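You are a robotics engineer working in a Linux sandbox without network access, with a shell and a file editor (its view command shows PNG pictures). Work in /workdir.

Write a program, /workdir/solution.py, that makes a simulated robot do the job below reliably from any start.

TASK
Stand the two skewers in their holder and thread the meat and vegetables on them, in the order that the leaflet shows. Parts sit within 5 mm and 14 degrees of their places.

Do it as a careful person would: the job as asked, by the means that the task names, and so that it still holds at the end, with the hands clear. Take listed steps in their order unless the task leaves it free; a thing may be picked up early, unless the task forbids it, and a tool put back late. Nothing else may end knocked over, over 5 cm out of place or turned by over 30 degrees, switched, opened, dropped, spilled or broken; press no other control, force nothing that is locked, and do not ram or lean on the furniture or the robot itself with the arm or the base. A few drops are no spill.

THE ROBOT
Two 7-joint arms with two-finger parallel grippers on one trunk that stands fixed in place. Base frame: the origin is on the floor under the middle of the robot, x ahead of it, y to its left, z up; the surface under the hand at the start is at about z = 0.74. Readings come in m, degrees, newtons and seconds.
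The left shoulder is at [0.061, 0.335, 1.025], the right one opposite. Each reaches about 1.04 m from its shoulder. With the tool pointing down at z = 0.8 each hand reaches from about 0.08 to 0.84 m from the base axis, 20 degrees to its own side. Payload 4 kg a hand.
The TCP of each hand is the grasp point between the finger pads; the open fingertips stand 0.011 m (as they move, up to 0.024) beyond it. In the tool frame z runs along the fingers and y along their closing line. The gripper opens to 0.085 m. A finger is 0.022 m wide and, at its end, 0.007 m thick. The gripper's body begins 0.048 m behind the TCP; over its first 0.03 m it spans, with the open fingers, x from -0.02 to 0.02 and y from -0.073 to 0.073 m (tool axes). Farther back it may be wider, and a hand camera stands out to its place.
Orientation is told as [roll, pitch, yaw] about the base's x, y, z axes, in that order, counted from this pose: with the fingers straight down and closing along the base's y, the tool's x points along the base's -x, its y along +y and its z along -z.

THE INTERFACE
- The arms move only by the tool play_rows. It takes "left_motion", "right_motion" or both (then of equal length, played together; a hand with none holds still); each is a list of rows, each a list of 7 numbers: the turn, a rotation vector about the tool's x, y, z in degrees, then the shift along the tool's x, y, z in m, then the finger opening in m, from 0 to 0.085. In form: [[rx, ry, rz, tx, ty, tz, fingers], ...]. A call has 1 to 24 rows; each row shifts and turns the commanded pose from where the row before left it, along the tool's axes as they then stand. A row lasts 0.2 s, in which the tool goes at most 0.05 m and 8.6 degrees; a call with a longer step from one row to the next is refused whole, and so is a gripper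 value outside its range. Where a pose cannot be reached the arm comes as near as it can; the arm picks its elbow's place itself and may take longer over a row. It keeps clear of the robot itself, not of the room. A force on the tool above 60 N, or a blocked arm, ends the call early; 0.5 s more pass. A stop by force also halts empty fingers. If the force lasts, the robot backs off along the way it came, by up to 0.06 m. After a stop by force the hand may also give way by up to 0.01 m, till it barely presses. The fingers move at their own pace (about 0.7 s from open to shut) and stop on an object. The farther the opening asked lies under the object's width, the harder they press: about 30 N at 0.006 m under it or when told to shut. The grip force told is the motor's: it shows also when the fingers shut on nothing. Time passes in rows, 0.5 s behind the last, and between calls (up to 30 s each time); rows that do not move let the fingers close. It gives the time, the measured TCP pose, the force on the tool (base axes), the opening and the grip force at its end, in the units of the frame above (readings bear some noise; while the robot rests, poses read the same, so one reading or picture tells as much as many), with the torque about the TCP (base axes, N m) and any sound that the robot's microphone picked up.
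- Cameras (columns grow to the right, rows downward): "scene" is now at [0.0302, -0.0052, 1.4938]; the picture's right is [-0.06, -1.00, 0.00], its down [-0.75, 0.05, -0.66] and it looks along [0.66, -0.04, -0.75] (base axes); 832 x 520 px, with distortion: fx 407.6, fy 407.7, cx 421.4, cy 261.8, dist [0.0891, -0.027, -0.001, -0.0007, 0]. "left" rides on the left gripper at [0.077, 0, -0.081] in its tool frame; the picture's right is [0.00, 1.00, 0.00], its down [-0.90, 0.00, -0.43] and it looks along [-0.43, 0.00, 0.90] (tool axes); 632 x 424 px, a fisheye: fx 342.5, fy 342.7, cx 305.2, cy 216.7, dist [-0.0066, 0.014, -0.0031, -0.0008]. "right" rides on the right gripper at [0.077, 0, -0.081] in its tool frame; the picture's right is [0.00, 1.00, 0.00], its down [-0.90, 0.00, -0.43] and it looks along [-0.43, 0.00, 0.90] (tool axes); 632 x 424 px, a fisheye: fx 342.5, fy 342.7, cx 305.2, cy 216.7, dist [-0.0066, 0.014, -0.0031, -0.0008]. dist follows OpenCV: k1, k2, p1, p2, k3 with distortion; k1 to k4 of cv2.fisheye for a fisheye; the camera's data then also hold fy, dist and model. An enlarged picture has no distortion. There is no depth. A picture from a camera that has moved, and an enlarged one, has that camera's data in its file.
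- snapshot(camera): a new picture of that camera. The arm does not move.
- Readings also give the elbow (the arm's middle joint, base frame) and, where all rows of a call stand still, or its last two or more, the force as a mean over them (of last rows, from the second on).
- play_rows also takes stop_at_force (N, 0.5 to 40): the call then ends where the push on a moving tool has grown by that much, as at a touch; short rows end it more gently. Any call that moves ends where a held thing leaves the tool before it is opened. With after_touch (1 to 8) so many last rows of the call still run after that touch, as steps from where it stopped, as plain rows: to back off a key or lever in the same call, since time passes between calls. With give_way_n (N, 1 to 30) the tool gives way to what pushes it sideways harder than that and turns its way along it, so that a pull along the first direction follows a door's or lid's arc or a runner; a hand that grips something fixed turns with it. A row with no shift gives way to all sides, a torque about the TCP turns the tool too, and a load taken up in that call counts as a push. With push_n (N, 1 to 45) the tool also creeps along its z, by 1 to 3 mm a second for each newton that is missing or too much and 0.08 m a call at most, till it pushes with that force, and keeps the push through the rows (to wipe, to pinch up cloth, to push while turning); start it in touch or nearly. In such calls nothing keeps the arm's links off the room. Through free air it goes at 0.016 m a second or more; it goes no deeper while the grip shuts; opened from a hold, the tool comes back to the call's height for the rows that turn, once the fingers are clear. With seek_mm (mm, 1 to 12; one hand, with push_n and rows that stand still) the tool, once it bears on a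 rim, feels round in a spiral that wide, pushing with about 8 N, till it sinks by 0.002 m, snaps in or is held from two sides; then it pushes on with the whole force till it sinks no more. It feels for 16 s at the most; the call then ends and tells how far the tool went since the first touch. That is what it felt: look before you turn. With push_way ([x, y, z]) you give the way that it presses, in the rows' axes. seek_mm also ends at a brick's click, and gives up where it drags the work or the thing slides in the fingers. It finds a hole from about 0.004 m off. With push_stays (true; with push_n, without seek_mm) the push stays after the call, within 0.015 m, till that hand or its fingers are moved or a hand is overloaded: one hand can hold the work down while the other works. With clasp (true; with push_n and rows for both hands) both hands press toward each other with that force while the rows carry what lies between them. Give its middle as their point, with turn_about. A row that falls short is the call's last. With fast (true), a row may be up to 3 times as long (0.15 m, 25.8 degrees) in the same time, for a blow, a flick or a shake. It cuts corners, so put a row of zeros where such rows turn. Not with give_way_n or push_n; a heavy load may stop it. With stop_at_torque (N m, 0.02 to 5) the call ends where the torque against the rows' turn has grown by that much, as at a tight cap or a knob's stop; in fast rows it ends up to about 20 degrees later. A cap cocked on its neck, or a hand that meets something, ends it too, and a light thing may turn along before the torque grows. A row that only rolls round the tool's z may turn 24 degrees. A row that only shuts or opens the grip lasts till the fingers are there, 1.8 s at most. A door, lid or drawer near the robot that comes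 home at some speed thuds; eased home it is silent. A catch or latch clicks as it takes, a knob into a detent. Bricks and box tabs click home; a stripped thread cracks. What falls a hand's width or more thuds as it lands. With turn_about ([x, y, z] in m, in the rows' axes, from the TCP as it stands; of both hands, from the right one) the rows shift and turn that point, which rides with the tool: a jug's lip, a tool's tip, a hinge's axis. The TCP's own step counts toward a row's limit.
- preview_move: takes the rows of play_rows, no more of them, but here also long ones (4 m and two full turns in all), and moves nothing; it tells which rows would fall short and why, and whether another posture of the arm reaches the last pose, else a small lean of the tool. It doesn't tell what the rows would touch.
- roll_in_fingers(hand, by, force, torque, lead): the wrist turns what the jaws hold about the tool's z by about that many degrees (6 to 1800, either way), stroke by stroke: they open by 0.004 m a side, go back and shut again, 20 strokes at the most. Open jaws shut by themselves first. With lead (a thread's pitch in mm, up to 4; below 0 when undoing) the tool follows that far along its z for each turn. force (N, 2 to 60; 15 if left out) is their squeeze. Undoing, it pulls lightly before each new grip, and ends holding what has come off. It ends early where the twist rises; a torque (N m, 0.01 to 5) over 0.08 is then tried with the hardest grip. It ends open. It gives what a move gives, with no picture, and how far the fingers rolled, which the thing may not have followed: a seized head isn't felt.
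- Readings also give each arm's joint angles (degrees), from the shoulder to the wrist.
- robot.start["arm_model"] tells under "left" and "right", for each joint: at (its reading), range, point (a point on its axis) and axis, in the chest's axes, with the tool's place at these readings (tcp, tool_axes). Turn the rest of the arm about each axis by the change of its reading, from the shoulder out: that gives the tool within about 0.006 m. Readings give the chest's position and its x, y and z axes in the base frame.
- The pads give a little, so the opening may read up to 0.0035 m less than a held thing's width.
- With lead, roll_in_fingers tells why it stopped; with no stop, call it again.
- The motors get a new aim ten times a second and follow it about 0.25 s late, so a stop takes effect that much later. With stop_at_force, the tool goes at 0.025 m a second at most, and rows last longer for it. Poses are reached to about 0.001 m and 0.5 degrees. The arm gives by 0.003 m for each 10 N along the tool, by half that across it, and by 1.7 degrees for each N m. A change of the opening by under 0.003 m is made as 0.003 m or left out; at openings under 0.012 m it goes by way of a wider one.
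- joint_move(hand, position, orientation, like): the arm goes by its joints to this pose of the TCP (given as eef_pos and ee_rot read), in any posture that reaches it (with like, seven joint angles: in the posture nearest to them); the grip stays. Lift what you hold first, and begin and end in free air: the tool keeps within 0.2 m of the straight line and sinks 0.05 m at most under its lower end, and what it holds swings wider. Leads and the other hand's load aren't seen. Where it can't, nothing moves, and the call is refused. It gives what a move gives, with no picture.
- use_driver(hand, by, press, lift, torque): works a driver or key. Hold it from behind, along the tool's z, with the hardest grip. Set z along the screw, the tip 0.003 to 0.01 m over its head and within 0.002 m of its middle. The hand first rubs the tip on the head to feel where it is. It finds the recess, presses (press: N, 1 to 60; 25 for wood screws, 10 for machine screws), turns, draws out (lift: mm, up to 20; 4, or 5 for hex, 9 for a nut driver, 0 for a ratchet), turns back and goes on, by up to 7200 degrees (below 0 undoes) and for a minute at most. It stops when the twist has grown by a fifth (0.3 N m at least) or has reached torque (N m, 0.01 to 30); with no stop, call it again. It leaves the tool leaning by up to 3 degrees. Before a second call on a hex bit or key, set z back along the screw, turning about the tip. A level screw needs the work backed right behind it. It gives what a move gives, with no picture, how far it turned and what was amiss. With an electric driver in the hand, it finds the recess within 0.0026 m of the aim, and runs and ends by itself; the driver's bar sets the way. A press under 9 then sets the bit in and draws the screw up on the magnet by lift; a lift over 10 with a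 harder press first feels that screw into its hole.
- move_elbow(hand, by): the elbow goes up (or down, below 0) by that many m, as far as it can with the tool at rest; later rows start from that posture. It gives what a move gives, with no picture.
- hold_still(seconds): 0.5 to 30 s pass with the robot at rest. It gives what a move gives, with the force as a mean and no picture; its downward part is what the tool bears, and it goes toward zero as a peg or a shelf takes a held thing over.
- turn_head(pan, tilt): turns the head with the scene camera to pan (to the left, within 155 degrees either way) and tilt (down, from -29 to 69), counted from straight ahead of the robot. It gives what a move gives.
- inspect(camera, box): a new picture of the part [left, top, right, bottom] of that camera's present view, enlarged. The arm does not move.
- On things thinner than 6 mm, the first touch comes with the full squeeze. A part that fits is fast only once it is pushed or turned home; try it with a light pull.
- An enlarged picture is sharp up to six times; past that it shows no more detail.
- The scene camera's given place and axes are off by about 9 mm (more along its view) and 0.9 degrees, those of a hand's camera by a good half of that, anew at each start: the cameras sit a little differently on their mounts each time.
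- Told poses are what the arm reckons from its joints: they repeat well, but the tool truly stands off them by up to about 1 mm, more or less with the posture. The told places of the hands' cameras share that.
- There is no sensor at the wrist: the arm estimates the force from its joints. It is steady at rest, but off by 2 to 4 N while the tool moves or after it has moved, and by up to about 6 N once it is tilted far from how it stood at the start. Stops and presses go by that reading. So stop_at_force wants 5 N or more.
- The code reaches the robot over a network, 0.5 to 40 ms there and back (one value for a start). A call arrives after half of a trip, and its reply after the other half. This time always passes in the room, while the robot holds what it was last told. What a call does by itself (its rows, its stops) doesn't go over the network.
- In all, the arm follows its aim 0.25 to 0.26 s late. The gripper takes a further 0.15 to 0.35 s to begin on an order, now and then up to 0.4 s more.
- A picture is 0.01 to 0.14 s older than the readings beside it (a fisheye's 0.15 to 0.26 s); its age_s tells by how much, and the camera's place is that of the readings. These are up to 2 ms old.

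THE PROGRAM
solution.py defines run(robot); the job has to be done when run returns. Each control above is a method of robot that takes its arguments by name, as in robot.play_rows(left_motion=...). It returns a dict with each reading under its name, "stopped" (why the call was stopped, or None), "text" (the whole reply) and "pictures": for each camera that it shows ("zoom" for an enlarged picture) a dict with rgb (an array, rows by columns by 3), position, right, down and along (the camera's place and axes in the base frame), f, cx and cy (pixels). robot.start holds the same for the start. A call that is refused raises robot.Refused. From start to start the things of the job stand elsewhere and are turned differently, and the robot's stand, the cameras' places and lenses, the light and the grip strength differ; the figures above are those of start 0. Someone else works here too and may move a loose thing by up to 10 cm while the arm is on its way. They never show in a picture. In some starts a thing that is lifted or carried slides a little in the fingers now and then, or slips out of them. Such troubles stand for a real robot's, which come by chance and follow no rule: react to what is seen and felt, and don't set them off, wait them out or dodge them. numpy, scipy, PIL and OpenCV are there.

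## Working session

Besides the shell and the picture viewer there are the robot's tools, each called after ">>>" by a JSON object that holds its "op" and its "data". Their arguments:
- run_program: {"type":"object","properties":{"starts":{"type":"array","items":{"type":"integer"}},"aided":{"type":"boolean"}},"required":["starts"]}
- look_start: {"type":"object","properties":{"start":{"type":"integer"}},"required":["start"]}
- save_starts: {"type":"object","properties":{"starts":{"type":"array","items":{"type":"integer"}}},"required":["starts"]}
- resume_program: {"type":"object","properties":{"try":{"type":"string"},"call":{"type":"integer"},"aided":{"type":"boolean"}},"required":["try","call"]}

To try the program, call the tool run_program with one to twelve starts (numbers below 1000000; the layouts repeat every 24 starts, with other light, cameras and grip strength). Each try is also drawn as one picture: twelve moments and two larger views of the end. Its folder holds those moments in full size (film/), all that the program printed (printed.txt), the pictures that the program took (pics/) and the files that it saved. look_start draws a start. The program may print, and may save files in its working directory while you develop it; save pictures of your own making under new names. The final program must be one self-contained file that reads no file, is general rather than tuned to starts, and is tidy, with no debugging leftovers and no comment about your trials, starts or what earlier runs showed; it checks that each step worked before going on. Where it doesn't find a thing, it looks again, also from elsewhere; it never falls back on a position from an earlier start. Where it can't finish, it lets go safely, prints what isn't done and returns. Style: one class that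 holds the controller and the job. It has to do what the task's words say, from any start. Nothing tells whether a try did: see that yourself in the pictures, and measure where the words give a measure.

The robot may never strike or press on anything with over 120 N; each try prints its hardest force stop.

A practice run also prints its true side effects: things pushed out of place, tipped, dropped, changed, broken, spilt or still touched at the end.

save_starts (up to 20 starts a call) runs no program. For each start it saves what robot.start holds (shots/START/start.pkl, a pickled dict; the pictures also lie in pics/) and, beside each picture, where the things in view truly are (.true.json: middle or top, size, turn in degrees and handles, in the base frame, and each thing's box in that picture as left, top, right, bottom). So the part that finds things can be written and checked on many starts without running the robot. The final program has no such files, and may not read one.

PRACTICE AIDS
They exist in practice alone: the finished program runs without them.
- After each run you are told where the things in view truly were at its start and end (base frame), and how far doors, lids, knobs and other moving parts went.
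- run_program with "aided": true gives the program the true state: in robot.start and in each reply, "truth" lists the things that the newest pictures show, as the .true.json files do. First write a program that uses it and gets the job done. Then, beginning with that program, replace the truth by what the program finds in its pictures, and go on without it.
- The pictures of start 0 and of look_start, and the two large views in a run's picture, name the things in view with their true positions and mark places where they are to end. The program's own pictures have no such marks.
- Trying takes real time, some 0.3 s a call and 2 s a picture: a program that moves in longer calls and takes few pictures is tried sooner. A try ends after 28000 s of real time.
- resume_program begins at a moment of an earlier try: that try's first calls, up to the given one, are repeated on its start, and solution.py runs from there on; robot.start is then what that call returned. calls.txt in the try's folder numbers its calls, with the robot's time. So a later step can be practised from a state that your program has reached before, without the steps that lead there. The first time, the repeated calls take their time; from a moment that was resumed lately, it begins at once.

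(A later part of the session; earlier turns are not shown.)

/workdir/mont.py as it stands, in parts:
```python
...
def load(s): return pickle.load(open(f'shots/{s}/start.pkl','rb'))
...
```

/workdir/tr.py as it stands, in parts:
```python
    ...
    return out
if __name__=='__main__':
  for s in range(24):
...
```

```bash
cd /workdir; ls -R runs/003_start0; cat runs/003_start0/calls.txt; head -c 5000 runs/003_start0/printed.txt
```

```text
runs/003_start0:
calls.txt
film
film.png
pics
printed.txt
solution.py

runs/003_start0/film:
00_0s.png
01_0s.png
02_5s.png
03_5s.png
04_5s.png
05_5s.png
06_10s.png
07_10s.png
08_10s.png
09_10s.png
10_10s.png
11_10s.png

runs/003_start0/pics:
000_left.json
000_left.png
000_right.json
000_right.png
000_scene.json
000_scene.png
003_scene.json
003_scene.png
004_zoom.json
004_zoom.png
005_zoom.json
005_zoom.png
006_zoom.json
006_zoom.png
007_zoom.json
007_zoom.png
008_zoom.json
008_zoom.png
009_zoom.json
009_zoom.png
011_zoom.json
011_zoom.png
012_zoom.json
012_zoom.png
015_zoom.json
015_zoom.png
1 2.7 s play_rows
2 5.0 s play_rows
3 5.0 s snapshot
4 5.0 s inspect
5 5.0 s inspect
6 5.0 s inspect
7 5.1 s inspect
8 5.1 s inspect
9 5.1 s inspect
10 8.7 s play_rows
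11 8.7 s inspect
12 8.7 s inspect
13 10.2 s play_rows
14 10.2 s inspect
t: 2.7
left_eef_pos: [0.5, 0.3986, 1.0204]
left_ee_rot: [0.0, 0.1, 0.0]
left_wrist_force: [-1.2, -0.1, -0.3]
left_wrist_torque: [0.07, -0.22, 0.11]
left_grip_width: 0.0853
left_grip_force: 0.1
left_joint angles: [-34.0, 24.5, -37.5, 85.6, 15.1, 75.1, 175.1]
left_elbow: [0.198, 0.431, 1.4091]
right_eef_pos: [0.5456, -0.3089, 0.9936]
right_ee_rot: [0.0, 0.0, 0.0]
right_wrist_force: [-0.2, 0.1, 0.2]
right_wrist_torque: [0.03, -0.06, 0.04]
right_grip_width: 0.0853
right_grip_force: 0.1
right_joint angles: [-30.9, 39.5, -61.6, 80.4, 34.6, 80.2, 149.2]
right_elbow: [0.282, -0.473, 1.3529]
left joints allow a turn about the tool's z of: [40.0, -360.0]
chest position: [-0.0002, 0.0001, 1.0248]
chest axes: [[1.0, 0.0, 0.0], [0.0, 1.0, 0.0], [0.0, 0.0, 1.0]]
head pan, tilt: [-3.4, 48.9]
dict_keys(['stopped', 'text', 't', 'left_eef_pos', 'left_ee_rot', 'left_wrist_force', 'left_wrist_torque', 'left_grip_width', 'left_grip_force', 'left_joint angles', 'left_elbow', 'right_eef_pos', 'right_ee_rot', 'right_wrist_force', 'right_wrist_torque', 'right_grip_width', 'right_grip_force', 'right_joint angles', 'right_elbow', "left joints allow a turn about the tool's z of", 'chest position', 'chest axes', 'head pan, tilt', 'truth', 'pictures']) dict_keys([])
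t: 5.0
left_eef_pos: [0.4999, 0.3988, 1.0205]
left_ee_rot: [0.0, 0.0, 0.0]
left_wrist_force: [-1.3, 0.0, -1.3]
left_wrist_torque: [0.07, -0.27, 0.09]
left_grip_width: 0.0853
left_grip_force: 0.1
left_joint angles: [-34.1, 24.5, -37.5, 85.6, 15.1, 75.1, 175.1]
left_elbow: [0.198, 0.431, 1.4091]
right_eef_pos: [0.5002, -0.4992, 1.02]
right_ee_rot: [0.0, 0.0, 0.0]
right_wrist_force: [-1.4, -0.6, 1.1]
right_wrist_torque: [0.14, -0.12, -0.05]
right_grip_width: 0.0853
right_grip_force: 0.0
right_joint angles: [-57.9, 39.7, -69.7, 80.0, 36.9, 85.1, 170.0]
right_elbow: [0.1921, -0.559, 1.3518]
right joints allow a turn about the tool's z of: [360.0, -30.0]
chest position: [-0.0002, 0.0001, 1.0248]
chest axes: [[1.0, 0.0, 0.0], [0.0, 1.0, 0.0], [0.0, 0.0, 1.0]]
head pan, tilt: [-3.4, 48.9]
dict_keys(['stopped', 'text', 't', 'left_eef_pos', 'left_ee_rot', 'left_wrist_force', 'left_wrist_torque', 'left_grip_width', 'left_grip_force', 'left_joint angles', 'left_elbow', 'right_eef_pos', 'right_ee_rot', 'right_wrist_force', 'right_wrist_torque', 'right_grip_width', 'right_grip_force', 'right_joint angles', 'right_elbow', "right joints allow a turn about the tool's z of", 'chest position', 'chest axes', 'head pan, tilt', 'truth', 'pictures']) dict_keys([])
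taken
{'position': array([ 0.0302, -0.0051,  1.4938]), 'right': array([-0.0598, -0.9982,  0.    ]), 'down': array([-0.7523,  0.0451, -0.6572]), 'along': array([ 0.6561, -0.0393, -0.7537]), 'f': 1597.4, 'cx': 479.0, 'cy': 699.9, 'age_s': 0.042, 'rgb': (518, 832, 3)}
{'position': array([ 0.0302, -0.0052,  1.4938]), 'right': array([-0.0598, -0.9982,  0.    ]), 'down': array([-0.7523,  0.0451, -0.6572]), 'along': array([ 0.6561, -0.0393, -0.7537]), 'f': 3596.1, 'cx': 906.9, 'cy': 1449.1, 'age_s': 0.028, 'rgb': (518, 832, 3)}
{'position': array([ 0.0302, -0.0052,  1.4938]), 'right': array([-0.0598, -0.9982,  0.    ]), 'down': array([-0.7523,  0.0451, -0.6572]), 'along': array([ 0.6561, -0.0393, -0.7537]), 'f': 3610.6, 'cx': 120.9, 'cy': 1454.9, 'age_s': 0.015, 'rgb': (518, 832, 3)}
{'position': array([ 0.0302, -0.0052,  1.4938]), 'right': array([-0.0598, -0.9982,  0.    ]), 'down': array([-0.7523,  0.0451, -0.6572]), 'along': array([ 0.6561, -0.0393, -0.7537]), 'f': 2668.6, 'cx': 782.3, 'cy': 822.2, 'age_s': 0.045, 'rgb': (518, 832, 3)}
{'position': array([ 0.0302, -0.0052,  1.4938]), 'right': array([-0.0598, -0.9982,  0.    ]), 'down': array([-0.7523,  0.0451, -0.6572]), 'along': array([ 0.6561, -0.0393, -0.7537]), 'f': 2673.8, 'cx': 229.3, 'cy': 823.9, 'age_s': 0.042, 'rgb': (518, 832, 3)}
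{'position': array([ 0.0302, -0.0052,  1.4938]), 'right': array([-0.0598, -0.9982,  0.    ]), 'down': array([-0.7523,  0.0451, -0.6572]), 'along': array([ 0.6561, -0.0393, -0.7537]), 'f': 2351.3, 'cx': 251.7, 'cy': 212.0, 'age_s': 0.018, 'rgb': (518, 832, 3)}
5.77 times; it has an f, cx and cy of its own
t: 8.7
left_eef_pos: [0.6204, -0.0478, 0.9203]
left_ee_rot: [0.0, 0.0, 0.0]
left_wrist_force: [0.6, -0.8, -0.1]
left_wrist_torque: [0.21, 0.06, 0.07]
left_grip_width: 0.0853
left_grip_force: 0.1
left_joint angles: [27.0, 61.9, -30.4, 31.6, 26.4, 90.2, 137.7]
left_elbow: [0.3919, 0.1682, 1.226]
right_eef_pos: [0.5004, -0.4991, 1.02]
right_ee_rot: [0.0, 0.0, 0.0]
right_wrist_force: [-0.9, -0.5, 0.9]
right_wrist_torque: [0.14, -0.1, -0.01]
right_grip_width: 0.0853
right_grip_force: 0.1
right_joint angles: [-57.9, 39.7, -69.6, 79.9, 36.9, 85.1, 170.0]
right_elbow: [0.1921, -0.559, 1.3518]
left joints allow a turn about the tool's z of: [40.0, -330.0]
chest position: [-0.0002, 0.0001, 1.0248]
chest axes: [[1.0, 0.0, 0.0], [0.0, 1.0, 0.0], [0.0, 0.0, 1.0]]
head pan, tilt: [-3.4, 48.9]
dict_keys(['stopped', 'text', 't', 'left_eef_pos', 'left_ee_rot', 'left_wrist
```

View /workdir/runs/003_start0/film.png

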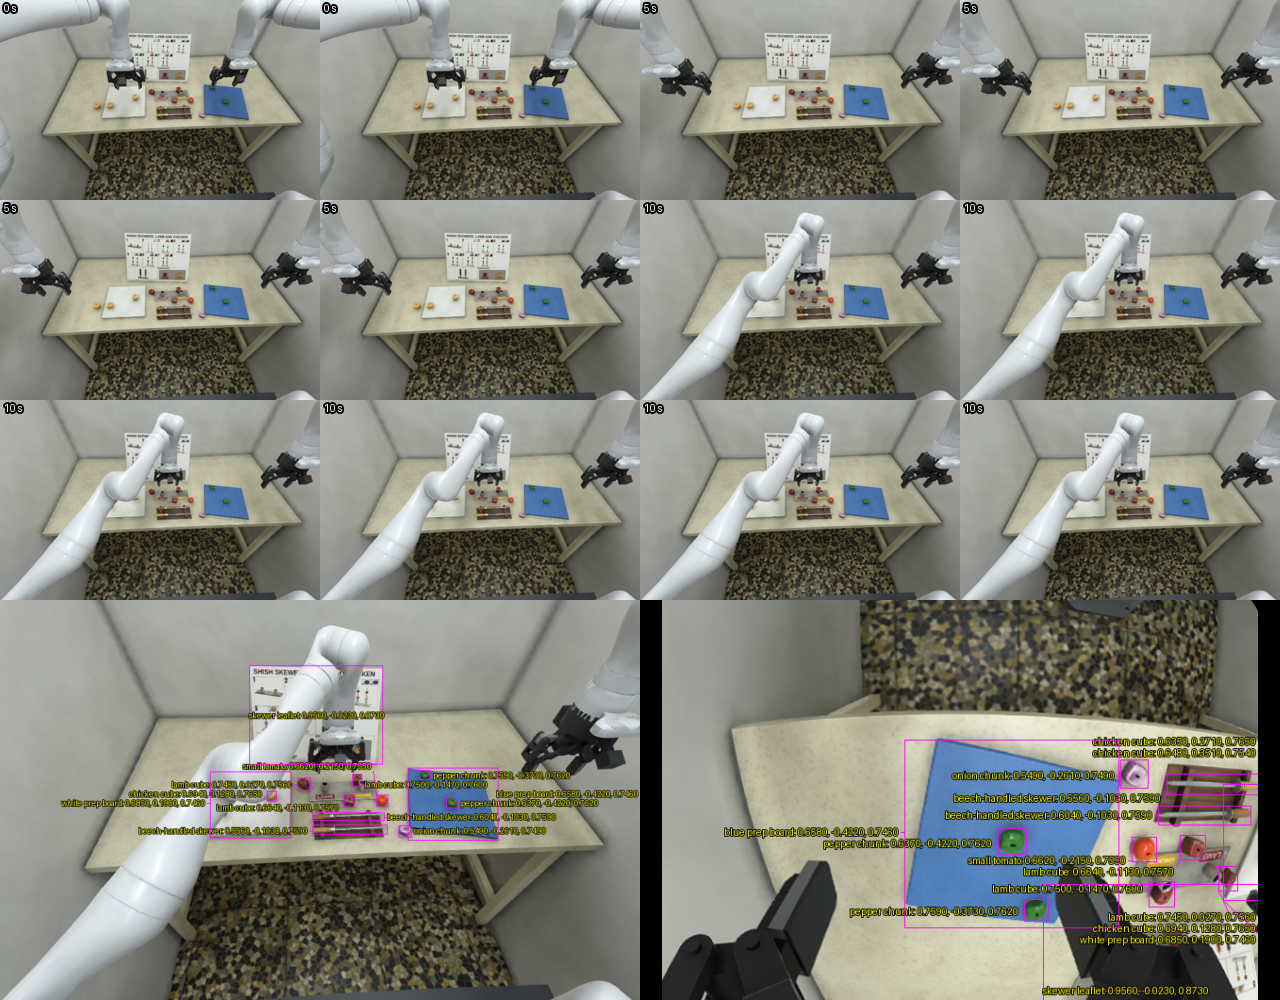

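```bash
cd /workdir; python3 - <<'E'
import cv2,numpy as np
p='runs/003_start0/pics/'
I=[cv2.imread(p+f'00{i}_zoom.png') for i in (5,6,7,8)]
cv2.imwrite('v/a.png',np.vstack([np.hstack(I[:2]),np.hstack(I[2:])]))
I=[cv2.imread(p+f'{i}_zoom.png') for i in ('009','011','012','015')]
print([i.shape for i in I])
I=[cv2.resize(i,(832,540)) for i in I]
cv2.imwrite('v/b.png',np.vstack([np.hstack(I[:2]),np.hstack(I[2:])]))
E
```

```text
[(518, 832, 3), (632, 632, 3), (632, 632, 3), (632, 632, 3)]
```

View /workdir/v/a.png

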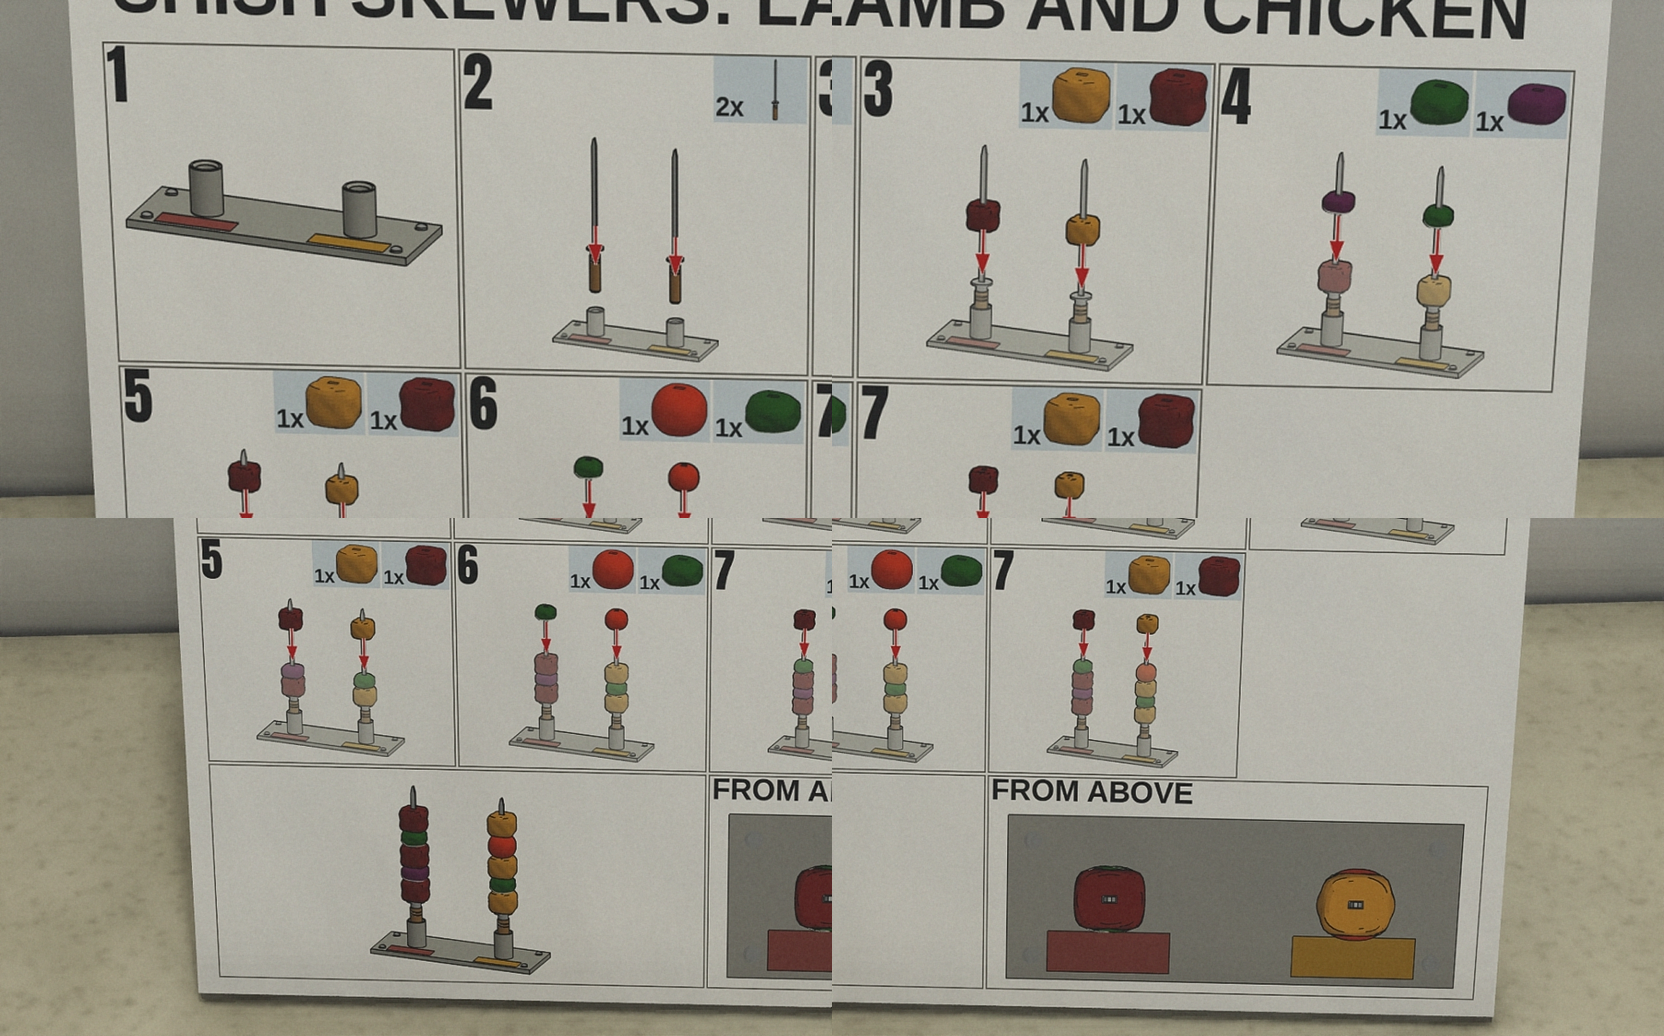

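View /workdir/v/b.png

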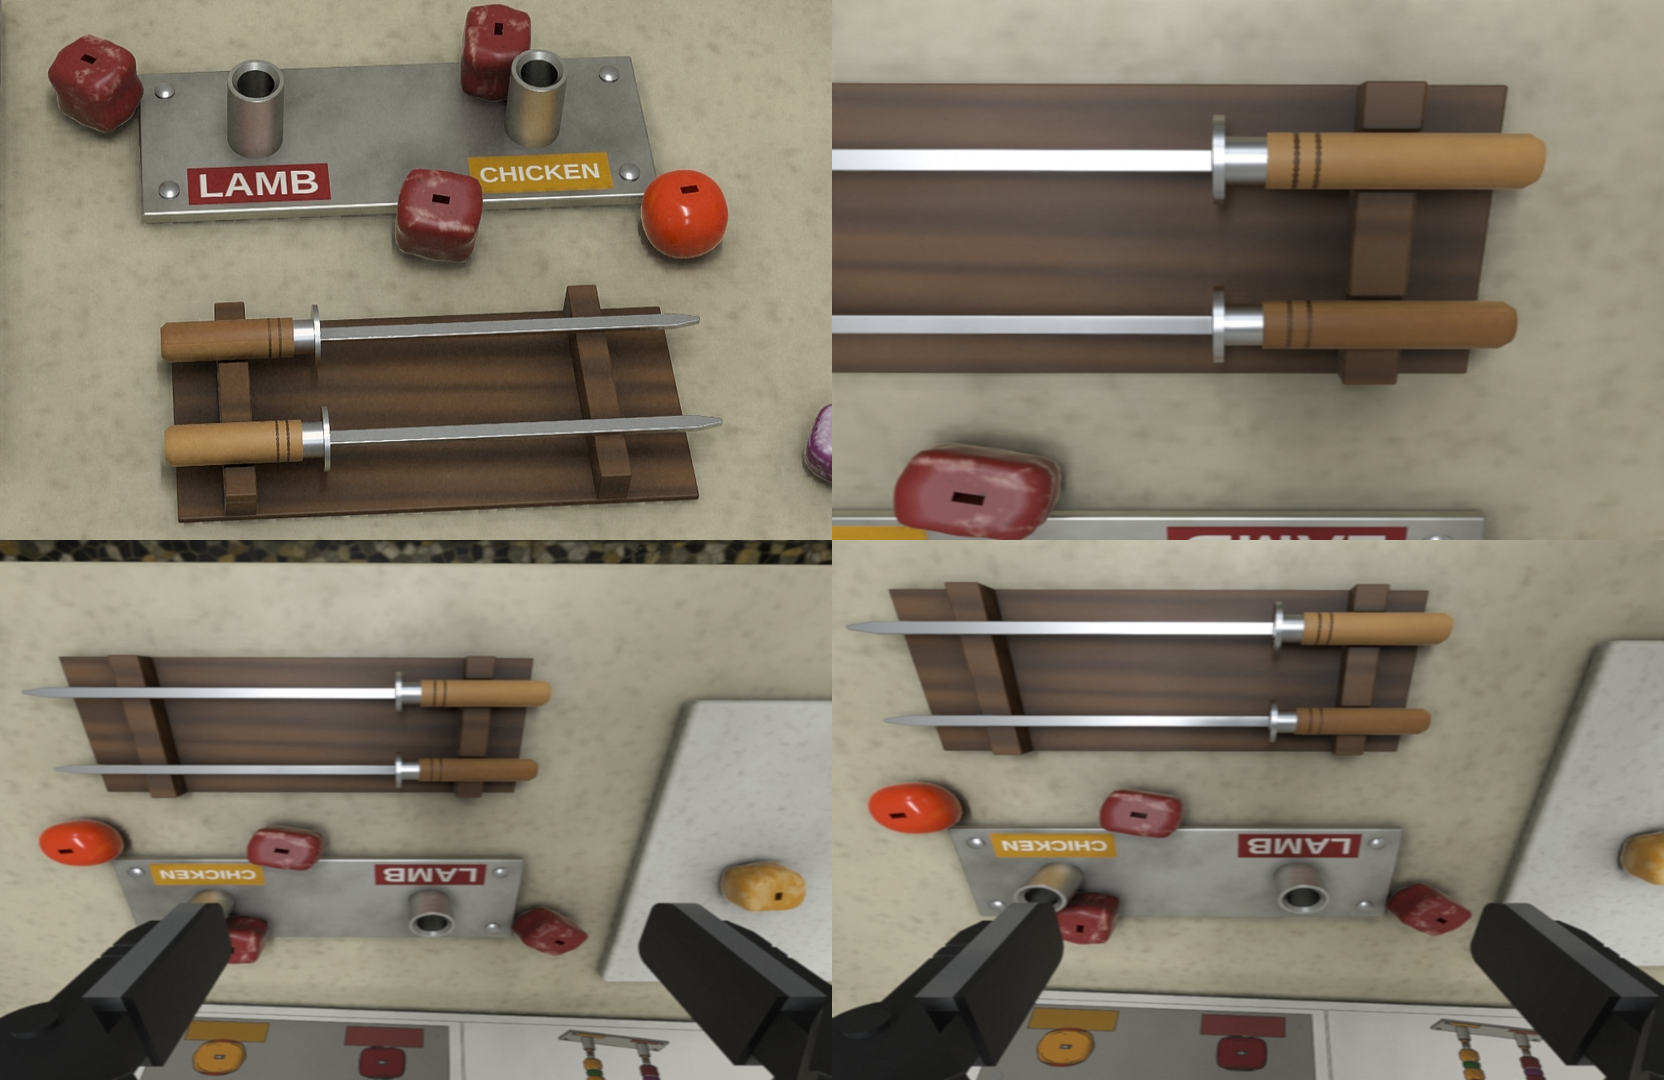

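```bash
cd /workdir; grep -n -A22 "^t: 10.2" runs/003_start0/printed.txt | cut -c1-300 | head -30; mkdir -p dev; cat > dev/lib.py <<'E'
import numpy as np, pickle, cv2
from scipy.spatial.transform import Rotation as Rot
from scipy.optimize import least_squares
R0=np.diag([-1.,1,-1])
def rot(ax,deg): return Rot.from_euler(ax,deg,degrees=True).as_matrix()
def ori(yaw,tilt=0): 
    "tilt>0: fingers lean to the camera side"
    return rot('z',yaw)@rot('y',tilt)@R0
def pose(r,h): return np.array(r[h+'_eef_pos']), Rot.from_euler('xyz',r[h+'_ee_rot'],degrees=True).as_matrix()@R0
def unit(v): return np.asarray(v,float)/np.linalg.norm(v)
class Cam:
    def __init__(s,pic):
        s.rgb=pic.get('rgb'); s.p=np.array(pic['position'],float)
        M=np.array([pic['right'],pic['down'],pic['along']],float).T
        u,_,vt=np.linalg.svd(M); s.R=u@vt
        s.f=np.array([pic['f'],pic.get('fy',pic['f'])]); s.c=np.array([pic['cx'],pic['cy']])
        s.model=pic.get('model'); s.dist=np.array(pic.get('dist',[]),float)
    def K(s): return np.array([[s.f[0],0,s.c[0]],[0,s.f[1],s.c[1]],[0,0,1]])
    def pix(s,Q):
        Q=np.asarray(Q,float); x,y,z=Q[...,0],Q[...,1],Q[...,2]
        if s.model=='fisheye':
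            r=np.hypot(x,y)+1e-12; t=np.arctan2(r,z); k=s.dist
            d=t*(1+k[0]*t**2+k[1]*t**4+k[2]*t**6+k[3]*t**8)/r; u,v=x*d,y*d
        else:
            u,v=x/z,y/z
            if s.model:
                k1,k2,p1,p2,k3=s.dist; r2=u*u+v*v; d=1+k1*r2+k2*r2**2+k3*r2**3
                u,v=u*d+2*p1*u*v+p2*(r2+2*u*u), v*d+p1*(r2+2*v*v)+2*p2*u*v
        return np.stack([u,v],-1)*s.f+s.c
    def project(s,P): return s.pix((np.asarray(P,float)-s.p)@s.R)
    def local(s,px):
        px=np.asarray(px,float); q=px.reshape(-1,1,2)
        if s.model=='fisheye': n=cv2.fisheye.undistortPoints(q,s.K(),s.dist)[:,0]
        elif s.model: n=cv2.undistortPoints(q,s.K(),s.dist)[:,0]
        else: n=(q[:,0]-s.c)/s.f
        d=np.c_[n,np.ones(len(n))]; d/=np.linalg.norm(d,axis=1)[:,None]
        return d.reshape(px.shape[:-1]+(3,))
    def ray(s,px): return s.local(px)@s.R.T
    def at(s,px,z):
        d=s.ray(px); return s.p+d*((z-s.p[2])/d[...,2])[...,None]
class Dev:
    def __init__(s,robot):
        s.robot=robot; s.r=robot.start; s.log=[]; s.g={'left':.085,'right':.085}
        for h in s.g: s.g[h]=min(.085,s.r[h+'_grip_width'])
    def pose(s,h): return pose(s.r,h)
    def rows(s,h,way,g,step=.045,turn=8):
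        p,R=s.pose(h); out=[]
        for p1,R1 in way:
            p1=np.array(p1,float)
            rv=Rot.from_matrix(R.T@R1).as_rotvec()
            n=int(max(np.linalg.norm(p1-p)/step,np.degrees(np.linalg.norm(rv))/turn))+1
            for i in range(n):
                Ri=R@Rot.from_rotvec(rv*i/n).as_matrix()
                out.append([float(v) for v in list(np.degrees(rv/n))+list(Ri.T@(p1-p)/n)+[g]])
            p,R=p1,R1
        return out
    def path(s,h,way,g=None,step=.045,turn=8,**kw):
        if g is not None: s.g[h]=g
        rows=s.rows(h,way,s.g[h],step,turn)
        for i in range(0,len(rows),24):
            s.r=s.robot.play_rows(**{h+'_motion':rows[i:i+24]},**kw)
            if s.r['stopped']: break
        s.say(h,way[-1])
    def say(s,h,goal=None):
        p,R=s.pose(h); r=s.r
        e='' if goal is None else f"err {np.round((p-goal[0])*1e3,1)} {np.degrees(Rot.from_matrix(R@goal[1].T).as_rotvec()).round(1)}"
        extra=[l for l in r['text'].split('\n') if not l.startswith(('t:','left_','right_','chest','head')) and 'allow a turn' not in l]
        print(r['t'],h,p,e,'F',r[h+'_wrist_force'],'g',r[h+'_grip_width'],r[h+'_grip_force'],'q',np.round(r[h+'_joint angles']).astype(int),r['stopped'] or '',extra or '')
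    def go(s,h,p,R=None,g=None,**kw): s.path(h,[(p,s.pose(h)[1] if R is None else R)],g,**kw)
    def by(s,h,d,**kw): s.go(h,s.pose(h)[0]+d,**kw)
    def grip(s,h,g):
        s.g[h]=g; s.r=s.robot.play_rows(**{h+'_motion':[[0,0,0,0,0,0,g]]}); s.say(h)
    def keep(s,tag,res,name):
        pic=res['pictures'][name]
        s.log.append(dict(tag=tag,pic=pic,r={k:v for k,v in s.r.items() if k not in('pictures','arm_model')},truth=res.get('truth')))
        return Cam(pic)
    def snap(s,c,tag=''): return s.keep(c+':'+tag,s.robot.snapshot(camera=c),c)
    def zoom(s,c,box,tag=''): return s.keep(c+':zoom:'+tag,s.robot.inspect(camera=c,box=[int(v) for v in box]),'zoom')
    def handcam(s,h):
        if h=='scene': return Cam(s.robot.start['pictures']['scene']) if 'scene' in s.robot.start.get('pictures',{}) else s.scene
        p,R=s.pose(h); a=np.radians(25.5)
        M=R@np.array([[0,1,0],[-np.cos(a),0,-np.sin(a)],[-np.sin(a),0,np.cos(a)]]).T
        return Cam(dict(position=p+R@[.077,0,-.081],right=M[:,0],down=M[:,1],along=M[:,2],f=342.5,cx=310,cy=214,model='fisheye',dist=[0,0,0,0]))
    def zoomat(s,c,P,half,tag=''):
        u,v=s.handcam(c).project(P); W,H=(832,520) if c=='scene' else (632,424)
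        return s.zoom(c,[max(0,u-half),max(0,v-half),min(W,u+half),min(H,v+half)],tag)
    def truth(s,name,near):
        T=[t for t in s.log[-1]['truth'] if name in t['name']]
        return min(T,key=lambda t:np.linalg.norm(np.array(t['centre'])[:2]-np.array(near)[:2]))
    def save(s): pickle.dump(s.log,open('log.pkl','wb'))
def run(robot):
    d=Dev(robot)
    try: main(d,robot)
    finally: d.save()
E
cat > dev/e1.py <<'E'
def main(d,robot):
    d.go('right',[.5,-.5,1.0],R0)
    h='left'
    for g in (.06,.035,.0): 
        d.grip(h,g); d.snap(h,'fingers')
    d.grip(h,.085); d.snap(h,'fingers')
    for p,yaw,t in (([.60,.0,.90],0,0),([.62,-.08,.87],0,-15),([.60,-.05,.88],45,0),([.60,-.05,.88],90,0),([.60,-.05,.88],135,-15),([.62,-.05,.88],180,15),([.66,-.08,.85],180,40),([.60,.0,.85],180,60)):
        d.go(h,p,ori(yaw,t)); d.go(h,p,ori(yaw,t)); d.snap(h,'cal')
    d.go(h,[.69,-.04,.83],ori(180,50)); d.snap(h,'sock'); d.zoomat(h,[.72,-.045,.78],60,'sock'); d.zoomat(h,[.664,-.113,.77],60,'lamb')
    d.go(h,[.60,-.18,.82],ori(180,45)); d.snap(h,'tip'); d.zoomat(h,[.604,-.2,.76],60,'tip');d.zoomat(h,[.662,-.215,.77],60,'tom'); d.zoomat(h,[.549,-.261,.758],60,'onion')
    d.go(h,[.60,-.02,.82],ori(180,45)); d.snap(h,'handle'); d.zoomat(h,[.604,-.03,.76],130,'handle')
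    print(robot.preview_move(left_motion=[[0,0,0,0,0,.3,.085],[0,0,200,0,0,0,.085]]))
E
cat > b.sh <<'E'
#!/bin/bash
cat dev/lib.py dev/$1.py > solution.py
E
chmod +x b.sh; ./b.sh e1
```

```text
77:t: 10.2
78-left_eef_pos: [0.6525, -0.0645, 0.9062]
79-left_ee_rot: [-0.1, -0.4, 0.0]
80-left_wrist_force: [1.1, -0.9, 0.0]
81-left_wrist_torque: [0.14, 0.28, 0.13]
82-left_grip_width: 0.0853
83-left_grip_force: 0.0
84-left_joint angles: [33.2, 74.5, -27.3, 2.4, 27.1, 103.0, 145.7]
85-left_elbow: [0.4022, 0.1129, 1.1399]
86-left hand out of reach, approached as far as the arm can: row 2 (row 2: joint 4 at its end (1 is at the shoulder); short by 0.041 m and 0.0 degrees)
87-right_eef_pos: [0.5003, -0.4992, 1.0201]
88-right_ee_rot: [0.0, 0.0, 0.0]
89-right_wrist_force: [-0.1, 0.1, 0.4]
90-right_wrist_torque: [-0.02, -0.02, 0.02]
91-right_grip_width: 0.0853
92-right_grip_force: 0.1
93-right_joint angles: [-57.9, 39.7, -69.6, 80.0, 36.9, 85.1, 170.0]
94-right_elbow: [0.1921, -0.559, 1.3518]
95-left joints allow a turn about the tool's z of: [30.0, -320.0]
96-chest position: [-0.0002, 0.0001, 1.0248]
97-chest axes: [[1.0, 0.0, 0.0], [0.0, 1.0, 0.0], [0.0, 0.0, 1.0]]
98-head pan, tilt: [-3.4, 48.9]
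99-dict_keys(['stopped', 'text', 't', 'left_eef_pos', 'left_ee_rot', 'left_wrist_force', 'left_wrist_torque', 'left_grip_width', 'left_grip_force', 'left_joint angles', 'left_elbow', 'left hand out of reach, approached as far as the arm can', 'right_eef_pos', 'right_ee_rot', 'right_wrist_force', 'ri
```

>>> {"op": "run_program", "data": {"starts": [0], "aided": true}}

```text
start 0: the program ran to its end; ended at 33 s after 46 calls; force stops 0; side effects: none; picture: runs/004_start0/film.png
truly, at the start (base frame, m): beech-handled skewer middle [0.556, -0.103, 0.759], turned 180.0 degrees; beech-handled skewer middle [0.604, -0.103, 0.759], turned -180.0 degrees; lamb cube middle [0.664, -0.113, 0.757], turned 77.0 degrees; onion chunk middle [0.549, -0.261, 0.749], turned -118.0 degrees; lamb cube middle [0.745, 0.027, 0.756], turned -131.0 degrees; pepper chunk middle [0.637, -0.422, 0.762], turned 78.0 degrees; lamb cube middle [0.75, -0.147, 0.76], turned -10.0 degrees; chicken cube middle [0.648, 0.351, 0.754], turned -158.0 degrees; pepper chunk middle [0.759, -0.373, 0.762], turned 10.0 degrees; chicken cube middle [0.694, 0.128, 0.765], turned -167.0 degrees; small tomato middle [0.662, -0.215, 0.755], turned -83.0 degrees; chicken cube middle [0.635, 0.271, 0.765], turned 111.0 degrees; blue prep board middle [0.658, -0.422, 0.746], turned -102.0 degrees; white prep board middle [0.685, 0.19, 0.746], turned -90.0 degrees
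truly, at the end (base frame, m): beech-handled skewer middle [0.556, -0.103, 0.759], turned 180.0 degrees; beech-handled skewer middle [0.604, -0.103, 0.759], turned -180.0 degrees; lamb cube middle [0.664, -0.113, 0.757], turned 77.0 degrees; onion chunk middle [0.549, -0.261, 0.749], turned -118.0 degrees; lamb cube middle [0.745, 0.027, 0.756], turned -131.0 degrees; pepper chunk middle [0.637, -0.422, 0.762], turned 78.0 degrees; lamb cube middle [0.75, -0.147, 0.76], turned -10.0 degrees; chicken cube middle [0.648, 0.351, 0.754], turned -158.0 degrees; pepper chunk middle [0.759, -0.373, 0.762], turned 10.0 degrees; chicken cube middle [0.694, 0.128, 0.765], turned -167.0 degrees; small tomato middle [0.662, -0.215, 0.755], turned -83.0 degrees; chicken cube middle [0.635, 0.271, 0.765], turned 111.0 degrees; white prep board middle [0.685, 0.19, 0.746], turned -90.0 degrees; blue prep board middle [0.658, -0.422, 0.746], turned -102.0 degrees; skewer leaflet middle [0.956, -0.023, 0.873], turned -95.0 degrees
 F [0.8, 0.3, 3.6] g 0.0848 0.1 q [ 79  66  45  72  -1  28 -64]  
32.5 left [ 0.6003 -0.0198  0.8189] err [ 0.3  0.2 -1.1] [-0.2  0.1 -0.5] F [-0.7, -2.3, 2.5] g 0.0848 0.0 q [ 74  55  44 102   2   2 -57]  
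{'stopped': None, 'text': 'every row is in reach', 'every row is in reach': '', 'truth': [{'name': 'beech-handled skewer', 'centre': [0.556, -0.103, 0.759], 'size': [0.024, 0.024, 0.214], 'yaw': 180.0, 'tilt': 90, 'foot_top_z': [0.747, 0.771]}, {'name': 'beech-handled skewer', 'centre': [0.604, -0.103, 0.759], 'size': [0.024, 0.024, 0.214], 'yaw': -180.0, 'tilt': 90, 'foot_top_z': [0.747, 0.771]}, {'name': 'lamb cube', 'centre': [0.664, -0.113, 0.757], 'size': [0.035, 0.03, 0.028], 'yaw': 77.0, 'tilt': 14, 'foot_top_z': [0.739, 0.774]}, {'name': 'onion chunk', 'centre': [0.549, -0.261, 0.749], 'size': [0.033, 0.031, 0.018], 'yaw': -118.0, 'tilt': 0, 'foot_top_z': [0.74, 0.758]}, {'name': 'lamb cube', 'centre': [0.745, 0.027, 0.756], 'size': [0.035, 0.03, 0.028], 'yaw': -131.0, 'tilt': 12, 'foot_top_z': [0.738, 0.775]}, {'name': 'pepper chunk', 'centre': [0.637, -0.422, 0.762], 'size': [0.03, 0.032, 0.02], 'yaw': 78.0, 'tilt': 0, 'foot_top_z': [0.752, 0.772]}, {'name': 'lamb cube', 'centre': [0.75, -0.147, 0.76], 'size': [0.035, 0.03, 0.028], 'yaw': -10.0, 'tilt': 0, 'foot_top_z': [0.746, 0.774]}, {'name': 'chicken cube', 'centre': [0.648, 0.351, 0.754], 'size': [0.038, 0.031, 0.027], 'yaw': -158.0, 'tilt': 0, 'foot_top_z': [0.74, 0.767]}, {'name': 'pepper chunk', 'centre': [0.759, -0.373, 0.762], 'size': [0.03, 0.032, 0.02], 'yaw': 10.0, 'tilt': 0, 'foot_top_z': [0.752, 0.772]}, {'name': 'chicken cube', 'centre': [0.694, 0.128, 0.765], 'size': [0.038, 0.031, 0.027], 'yaw': -167.0, 'tilt': 0, 'foot_top_z': [0.752, 0.779]}, {'name': 'small tomato', 'centre': [0.662, -0.215, 0.755], 'size': [0.035, 0.035, 0.029], 'yaw': -83.0, 'tilt': 0, 'foot_top_z': [0.74, 0.769]}, {'name': 'chicken cube', 'centre': [0.635, 0.271, 0.765], 'size': [0.038, 0.031, 0.027], 'yaw': 111.0, 'tilt':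 0, 'foot_top_z': [0.752, 0.779]}, {'name': 'white prep board', 'centre': [0.685, 0.19, 0.746], 'size': [0.24, 0.25, 0.012], 'yaw': -90.0, 'tilt': 0, 'foot_top_z': [0.74, 0.752]}, {'name': 'blue prep board', 'centre': [0.658, -0.422, 0.746], 'size': [0.24, 0.25, 0.012], 'yaw': -102.0, 'tilt': 0, 'foot_top_z': [0.74, 0.752]}, {'name': 'skewer leaflet', 'centre': [0.956, -0.023, 0.873], 'size': [0.42, 0.193, 0.265], 'yaw': -95.0, 'tilt': 0, 'foot_top_z': [0.74, 1.005]}], 'pictures': {}}
```

```bash
cd /workdir; cat > mm.py <<'E'
import sys,pickle,cv2,numpy as np,glob
def run_dir(n): return glob.glob(f'/workdir/runs/{int(n):03d}_*')[0]
def log(n): return pickle.load(open(run_dir(n)+'/log.pkl','rb'))
def mont(ims,cols,w,out='v/a.png',labels=None):
    T=[]
    for k,im in enumerate(ims):
        s=w/im.shape[1]; im=cv2.resize(np.ascontiguousarray(im),None,fx=s,fy=s,interpolation=cv2.INTER_AREA if s<1 else cv2.INTER_CUBIC)
        if labels is not None: cv2.putText(im,str(labels[k]),(4,16),0,.55,(255,0,255),2)
        T.append(im)
    rows=[]
    for i in range(0,len(T),cols):
        r=T[i:i+cols]; H=max(t.shape[0] for t in r); row=np.zeros((H,w*cols,3),np.uint8)
        for j,t in enumerate(r): row[:t.shape[0],j*w:j*w+t.shape[1]]=t[:,:w]
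        rows.append(row)
    cv2.imwrite('/workdir/'+out,np.vstack(rows)[:,:,::-1])
if __name__=='__main__':
    L=log(sys.argv[1]); cols=int(sys.argv[2]); w=int(sys.argv[3])
    idx=[int(a) for a in sys.argv[4:]] or range(len(L))
    mont([L[i]['pic']['rgb'] for i in idx],cols,w,labels=[f"{i} {L[i]['tag']}" for i in idx])
E
head -n -1 runs/004_start0/printed.txt | cut -c1-220; python3 mm.py 4 4 420
```

```text
1.5 right [ 0.5    -0.4996  1.    ] err [0.  0.4 0. ] [ 0.3 -0.2  0.1] F [0.0, -0.5, 1.7] g 0.0853 0.1 q [-58  40 -67  83  36  81 170]  
2.6 left [0.5302 0.1189 1.0146]  F [0.8, -0.2, -0.7] g 0.0605 0.0 q [  8  33 -29  72  15  79 144]  
3.8 left [0.5302 0.1189 1.0145]  F [0.8, -0.3, -0.6] g 0.0351 0.0 q [  8  33 -29  72  15  79 144]  
5.1 left [0.5302 0.1189 1.0146]  F [0.8, -0.3, -0.7] g 0.0 21.8 q [  8  33 -29  72  15  79 144]  
6.8 left [0.5303 0.1189 1.0145]  F [0.8, -0.3, -0.6] g 0.0848 0.2 q [  8  33 -29  72  15  79 144]  
8.1 left [ 5.998e-01 -2.000e-04  9.006e-01] err [-0.2 -0.2  0.6] [ 0.2  0.2 -0. ] F [0.2, -1.3, 0.7] g 0.0848 0.2 q [ 22  54 -25  52  21  78 138]  
8.8 left [ 5.999e-01 -3.000e-04  8.995e-01] err [-0.1 -0.3 -0.5] [0. 0. 0.] F [0.3, -0.7, -0.1] g 0.0848 0.0 q [ 22  54 -25  52  21  77 138]  
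10.6 left [ 0.6207 -0.0787  0.8708] err [0.7 1.3 0.8] [-0.4 -0.1  0.2] F [0.8, -0.9, 0.1] g 0.0848 0.0 q [ 32  54 -19  57  29  61 125]  
12.1 left [ 0.6199 -0.0809  0.8704] err [-0.1 -0.9  0.4] [ 0.1 -0.1 -0.3] F [1.0, -0.1, 0.9] g 0.0848 0.0 q [ 33  55 -19  57  30  62 125]  
13.8 left [ 0.5995 -0.0502  0.879 ] err [-0.5 -0.2 -1. ] [ 0.4 -0.2  0.3] F [0.3, -0.9, 0.2] g 0.0848 0.1 q [ 30  58 -16  44  14  79  93]  
14.5 left [ 0.6003 -0.0499  0.8804] err [0.3 0.1 0.4] [-0.1  0.3 -0.3] F [-0.8, -0.6, 0.2] g 0.0848 0.0 q [ 30  58 -16  44  14  79  94]  
16.2 left [ 0.5997 -0.0507  0.8798] err [-0.3 -0.7 -0.2] [-0.1 -0.   0.2] F [0.2, -0.4, 0.0] g 0.0848 0.1 q [32 57 -8 45  7 78 52]  
16.9 left [ 0.6001 -0.0493  0.8799] err [ 0.1  0.7 -0.1] [-0.2  0.   0. ] F [0.4, -0.9, -0.4] g 0.0848 0.0 q [32 57 -8 45  7 78 52]  
18.6 left [ 0.6004 -0.0495  0.8801] err [0.4 0.5 0.1] [ -3.5  -1.9 -11.3] F [-1.0, -1.0, -0.4] g 0.0848 0.0 q [ 36  76   1   3   3 112  21]  ['left hand out of reach, approached as far as the arm can: row 5 (row 5: joint
19.7 left [ 0.5996 -0.0491  0.8803] err [-0.4  0.9  0.3] [ -3.4  -1.8 -10.5] F [-1.1, -1.0, -0.2] g 0.0848 0.1 q [ 36  77   1   2   2 112  20]  ['left hand out of reach, approached as far as the arm can: row 1 (row 1: jo
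22.2 left [ 0.6199 -0.0498  0.8796] err [-0.1  0.2 -0.4] [-0.2  0.2 -0.1] F [0.9, -2.1, 1.3] g 0.0848 0.0 q [ 46  50  18  63  -6  56 -33]  
22.9 left [ 0.6195 -0.05    0.8794] err [-0.5  0.  -0.6] [ 0.4  0.1 -0.2] F [1.0, -2.0, 0.8] g 0.0848 0.0 q [ 47  50  18  63  -6  57 -33]  
24.9 left [ 0.6608 -0.0787  0.8495] err [ 0.8  1.3 -0.5] [-0.2  0.1  0. ] F [-0.4, -1.9, 3.5] g 0.0848 0.1 q [ 63  55  35  79   2  23 -51]  
25.8 left [ 0.6596 -0.0794  0.8505] err [-0.4  0.6  0.5] [ 0.3 -0.4  0.1] F [0.3, -1.8, 3.2] g 0.0848 0.0 q [ 64  55  36  79   2  23 -51]  
27.8 left [ 0.5999 -0.0021  0.85  ] err [-0.1 -2.1  0. ] [-0.2 -0.   0.1] F [-0.4, -1.0, 2.7] g 0.0848 0.1 q [ 88  66  60 112  -4 -12 -64]  
28.5 left [ 6.002e-01 -2.000e-04  8.498e-01] err [ 0.2 -0.2 -0.2] [-0.2 -0.   0.1] F [0.0, -1.7, 2.6] g 0.0848 0.2 q [ 88  66  60 112  -4 -12 -64]  
29.6 left [ 0.6902 -0.0404  0.8299] err [ 0.2 -0.4 -0.1] [ 0.3 -0.   0.2] F [0.7, -1.5, 2.4] g 0.0848 0.0 q [ 68  62  45  87   3   6 -58]  
31.0 left [ 0.5988 -0.1787  0.8204] err [-1.2  1.3  0.4] [ 0.4 -0.   0.2] F [0.8, 0.3, 3.6] g 0.0848 0.1 q [ 79  66  45  72  -1  28 -64]  
32.5 left [ 0.6003 -0.0198  0.8189] err [ 0.3  0.2 -1.1] [-0.2  0.1 -0.5] F [-0.7, -2.3, 2.5] g 0.0848 0.0 q [ 74  55  44 102   2   2 -57]  
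```

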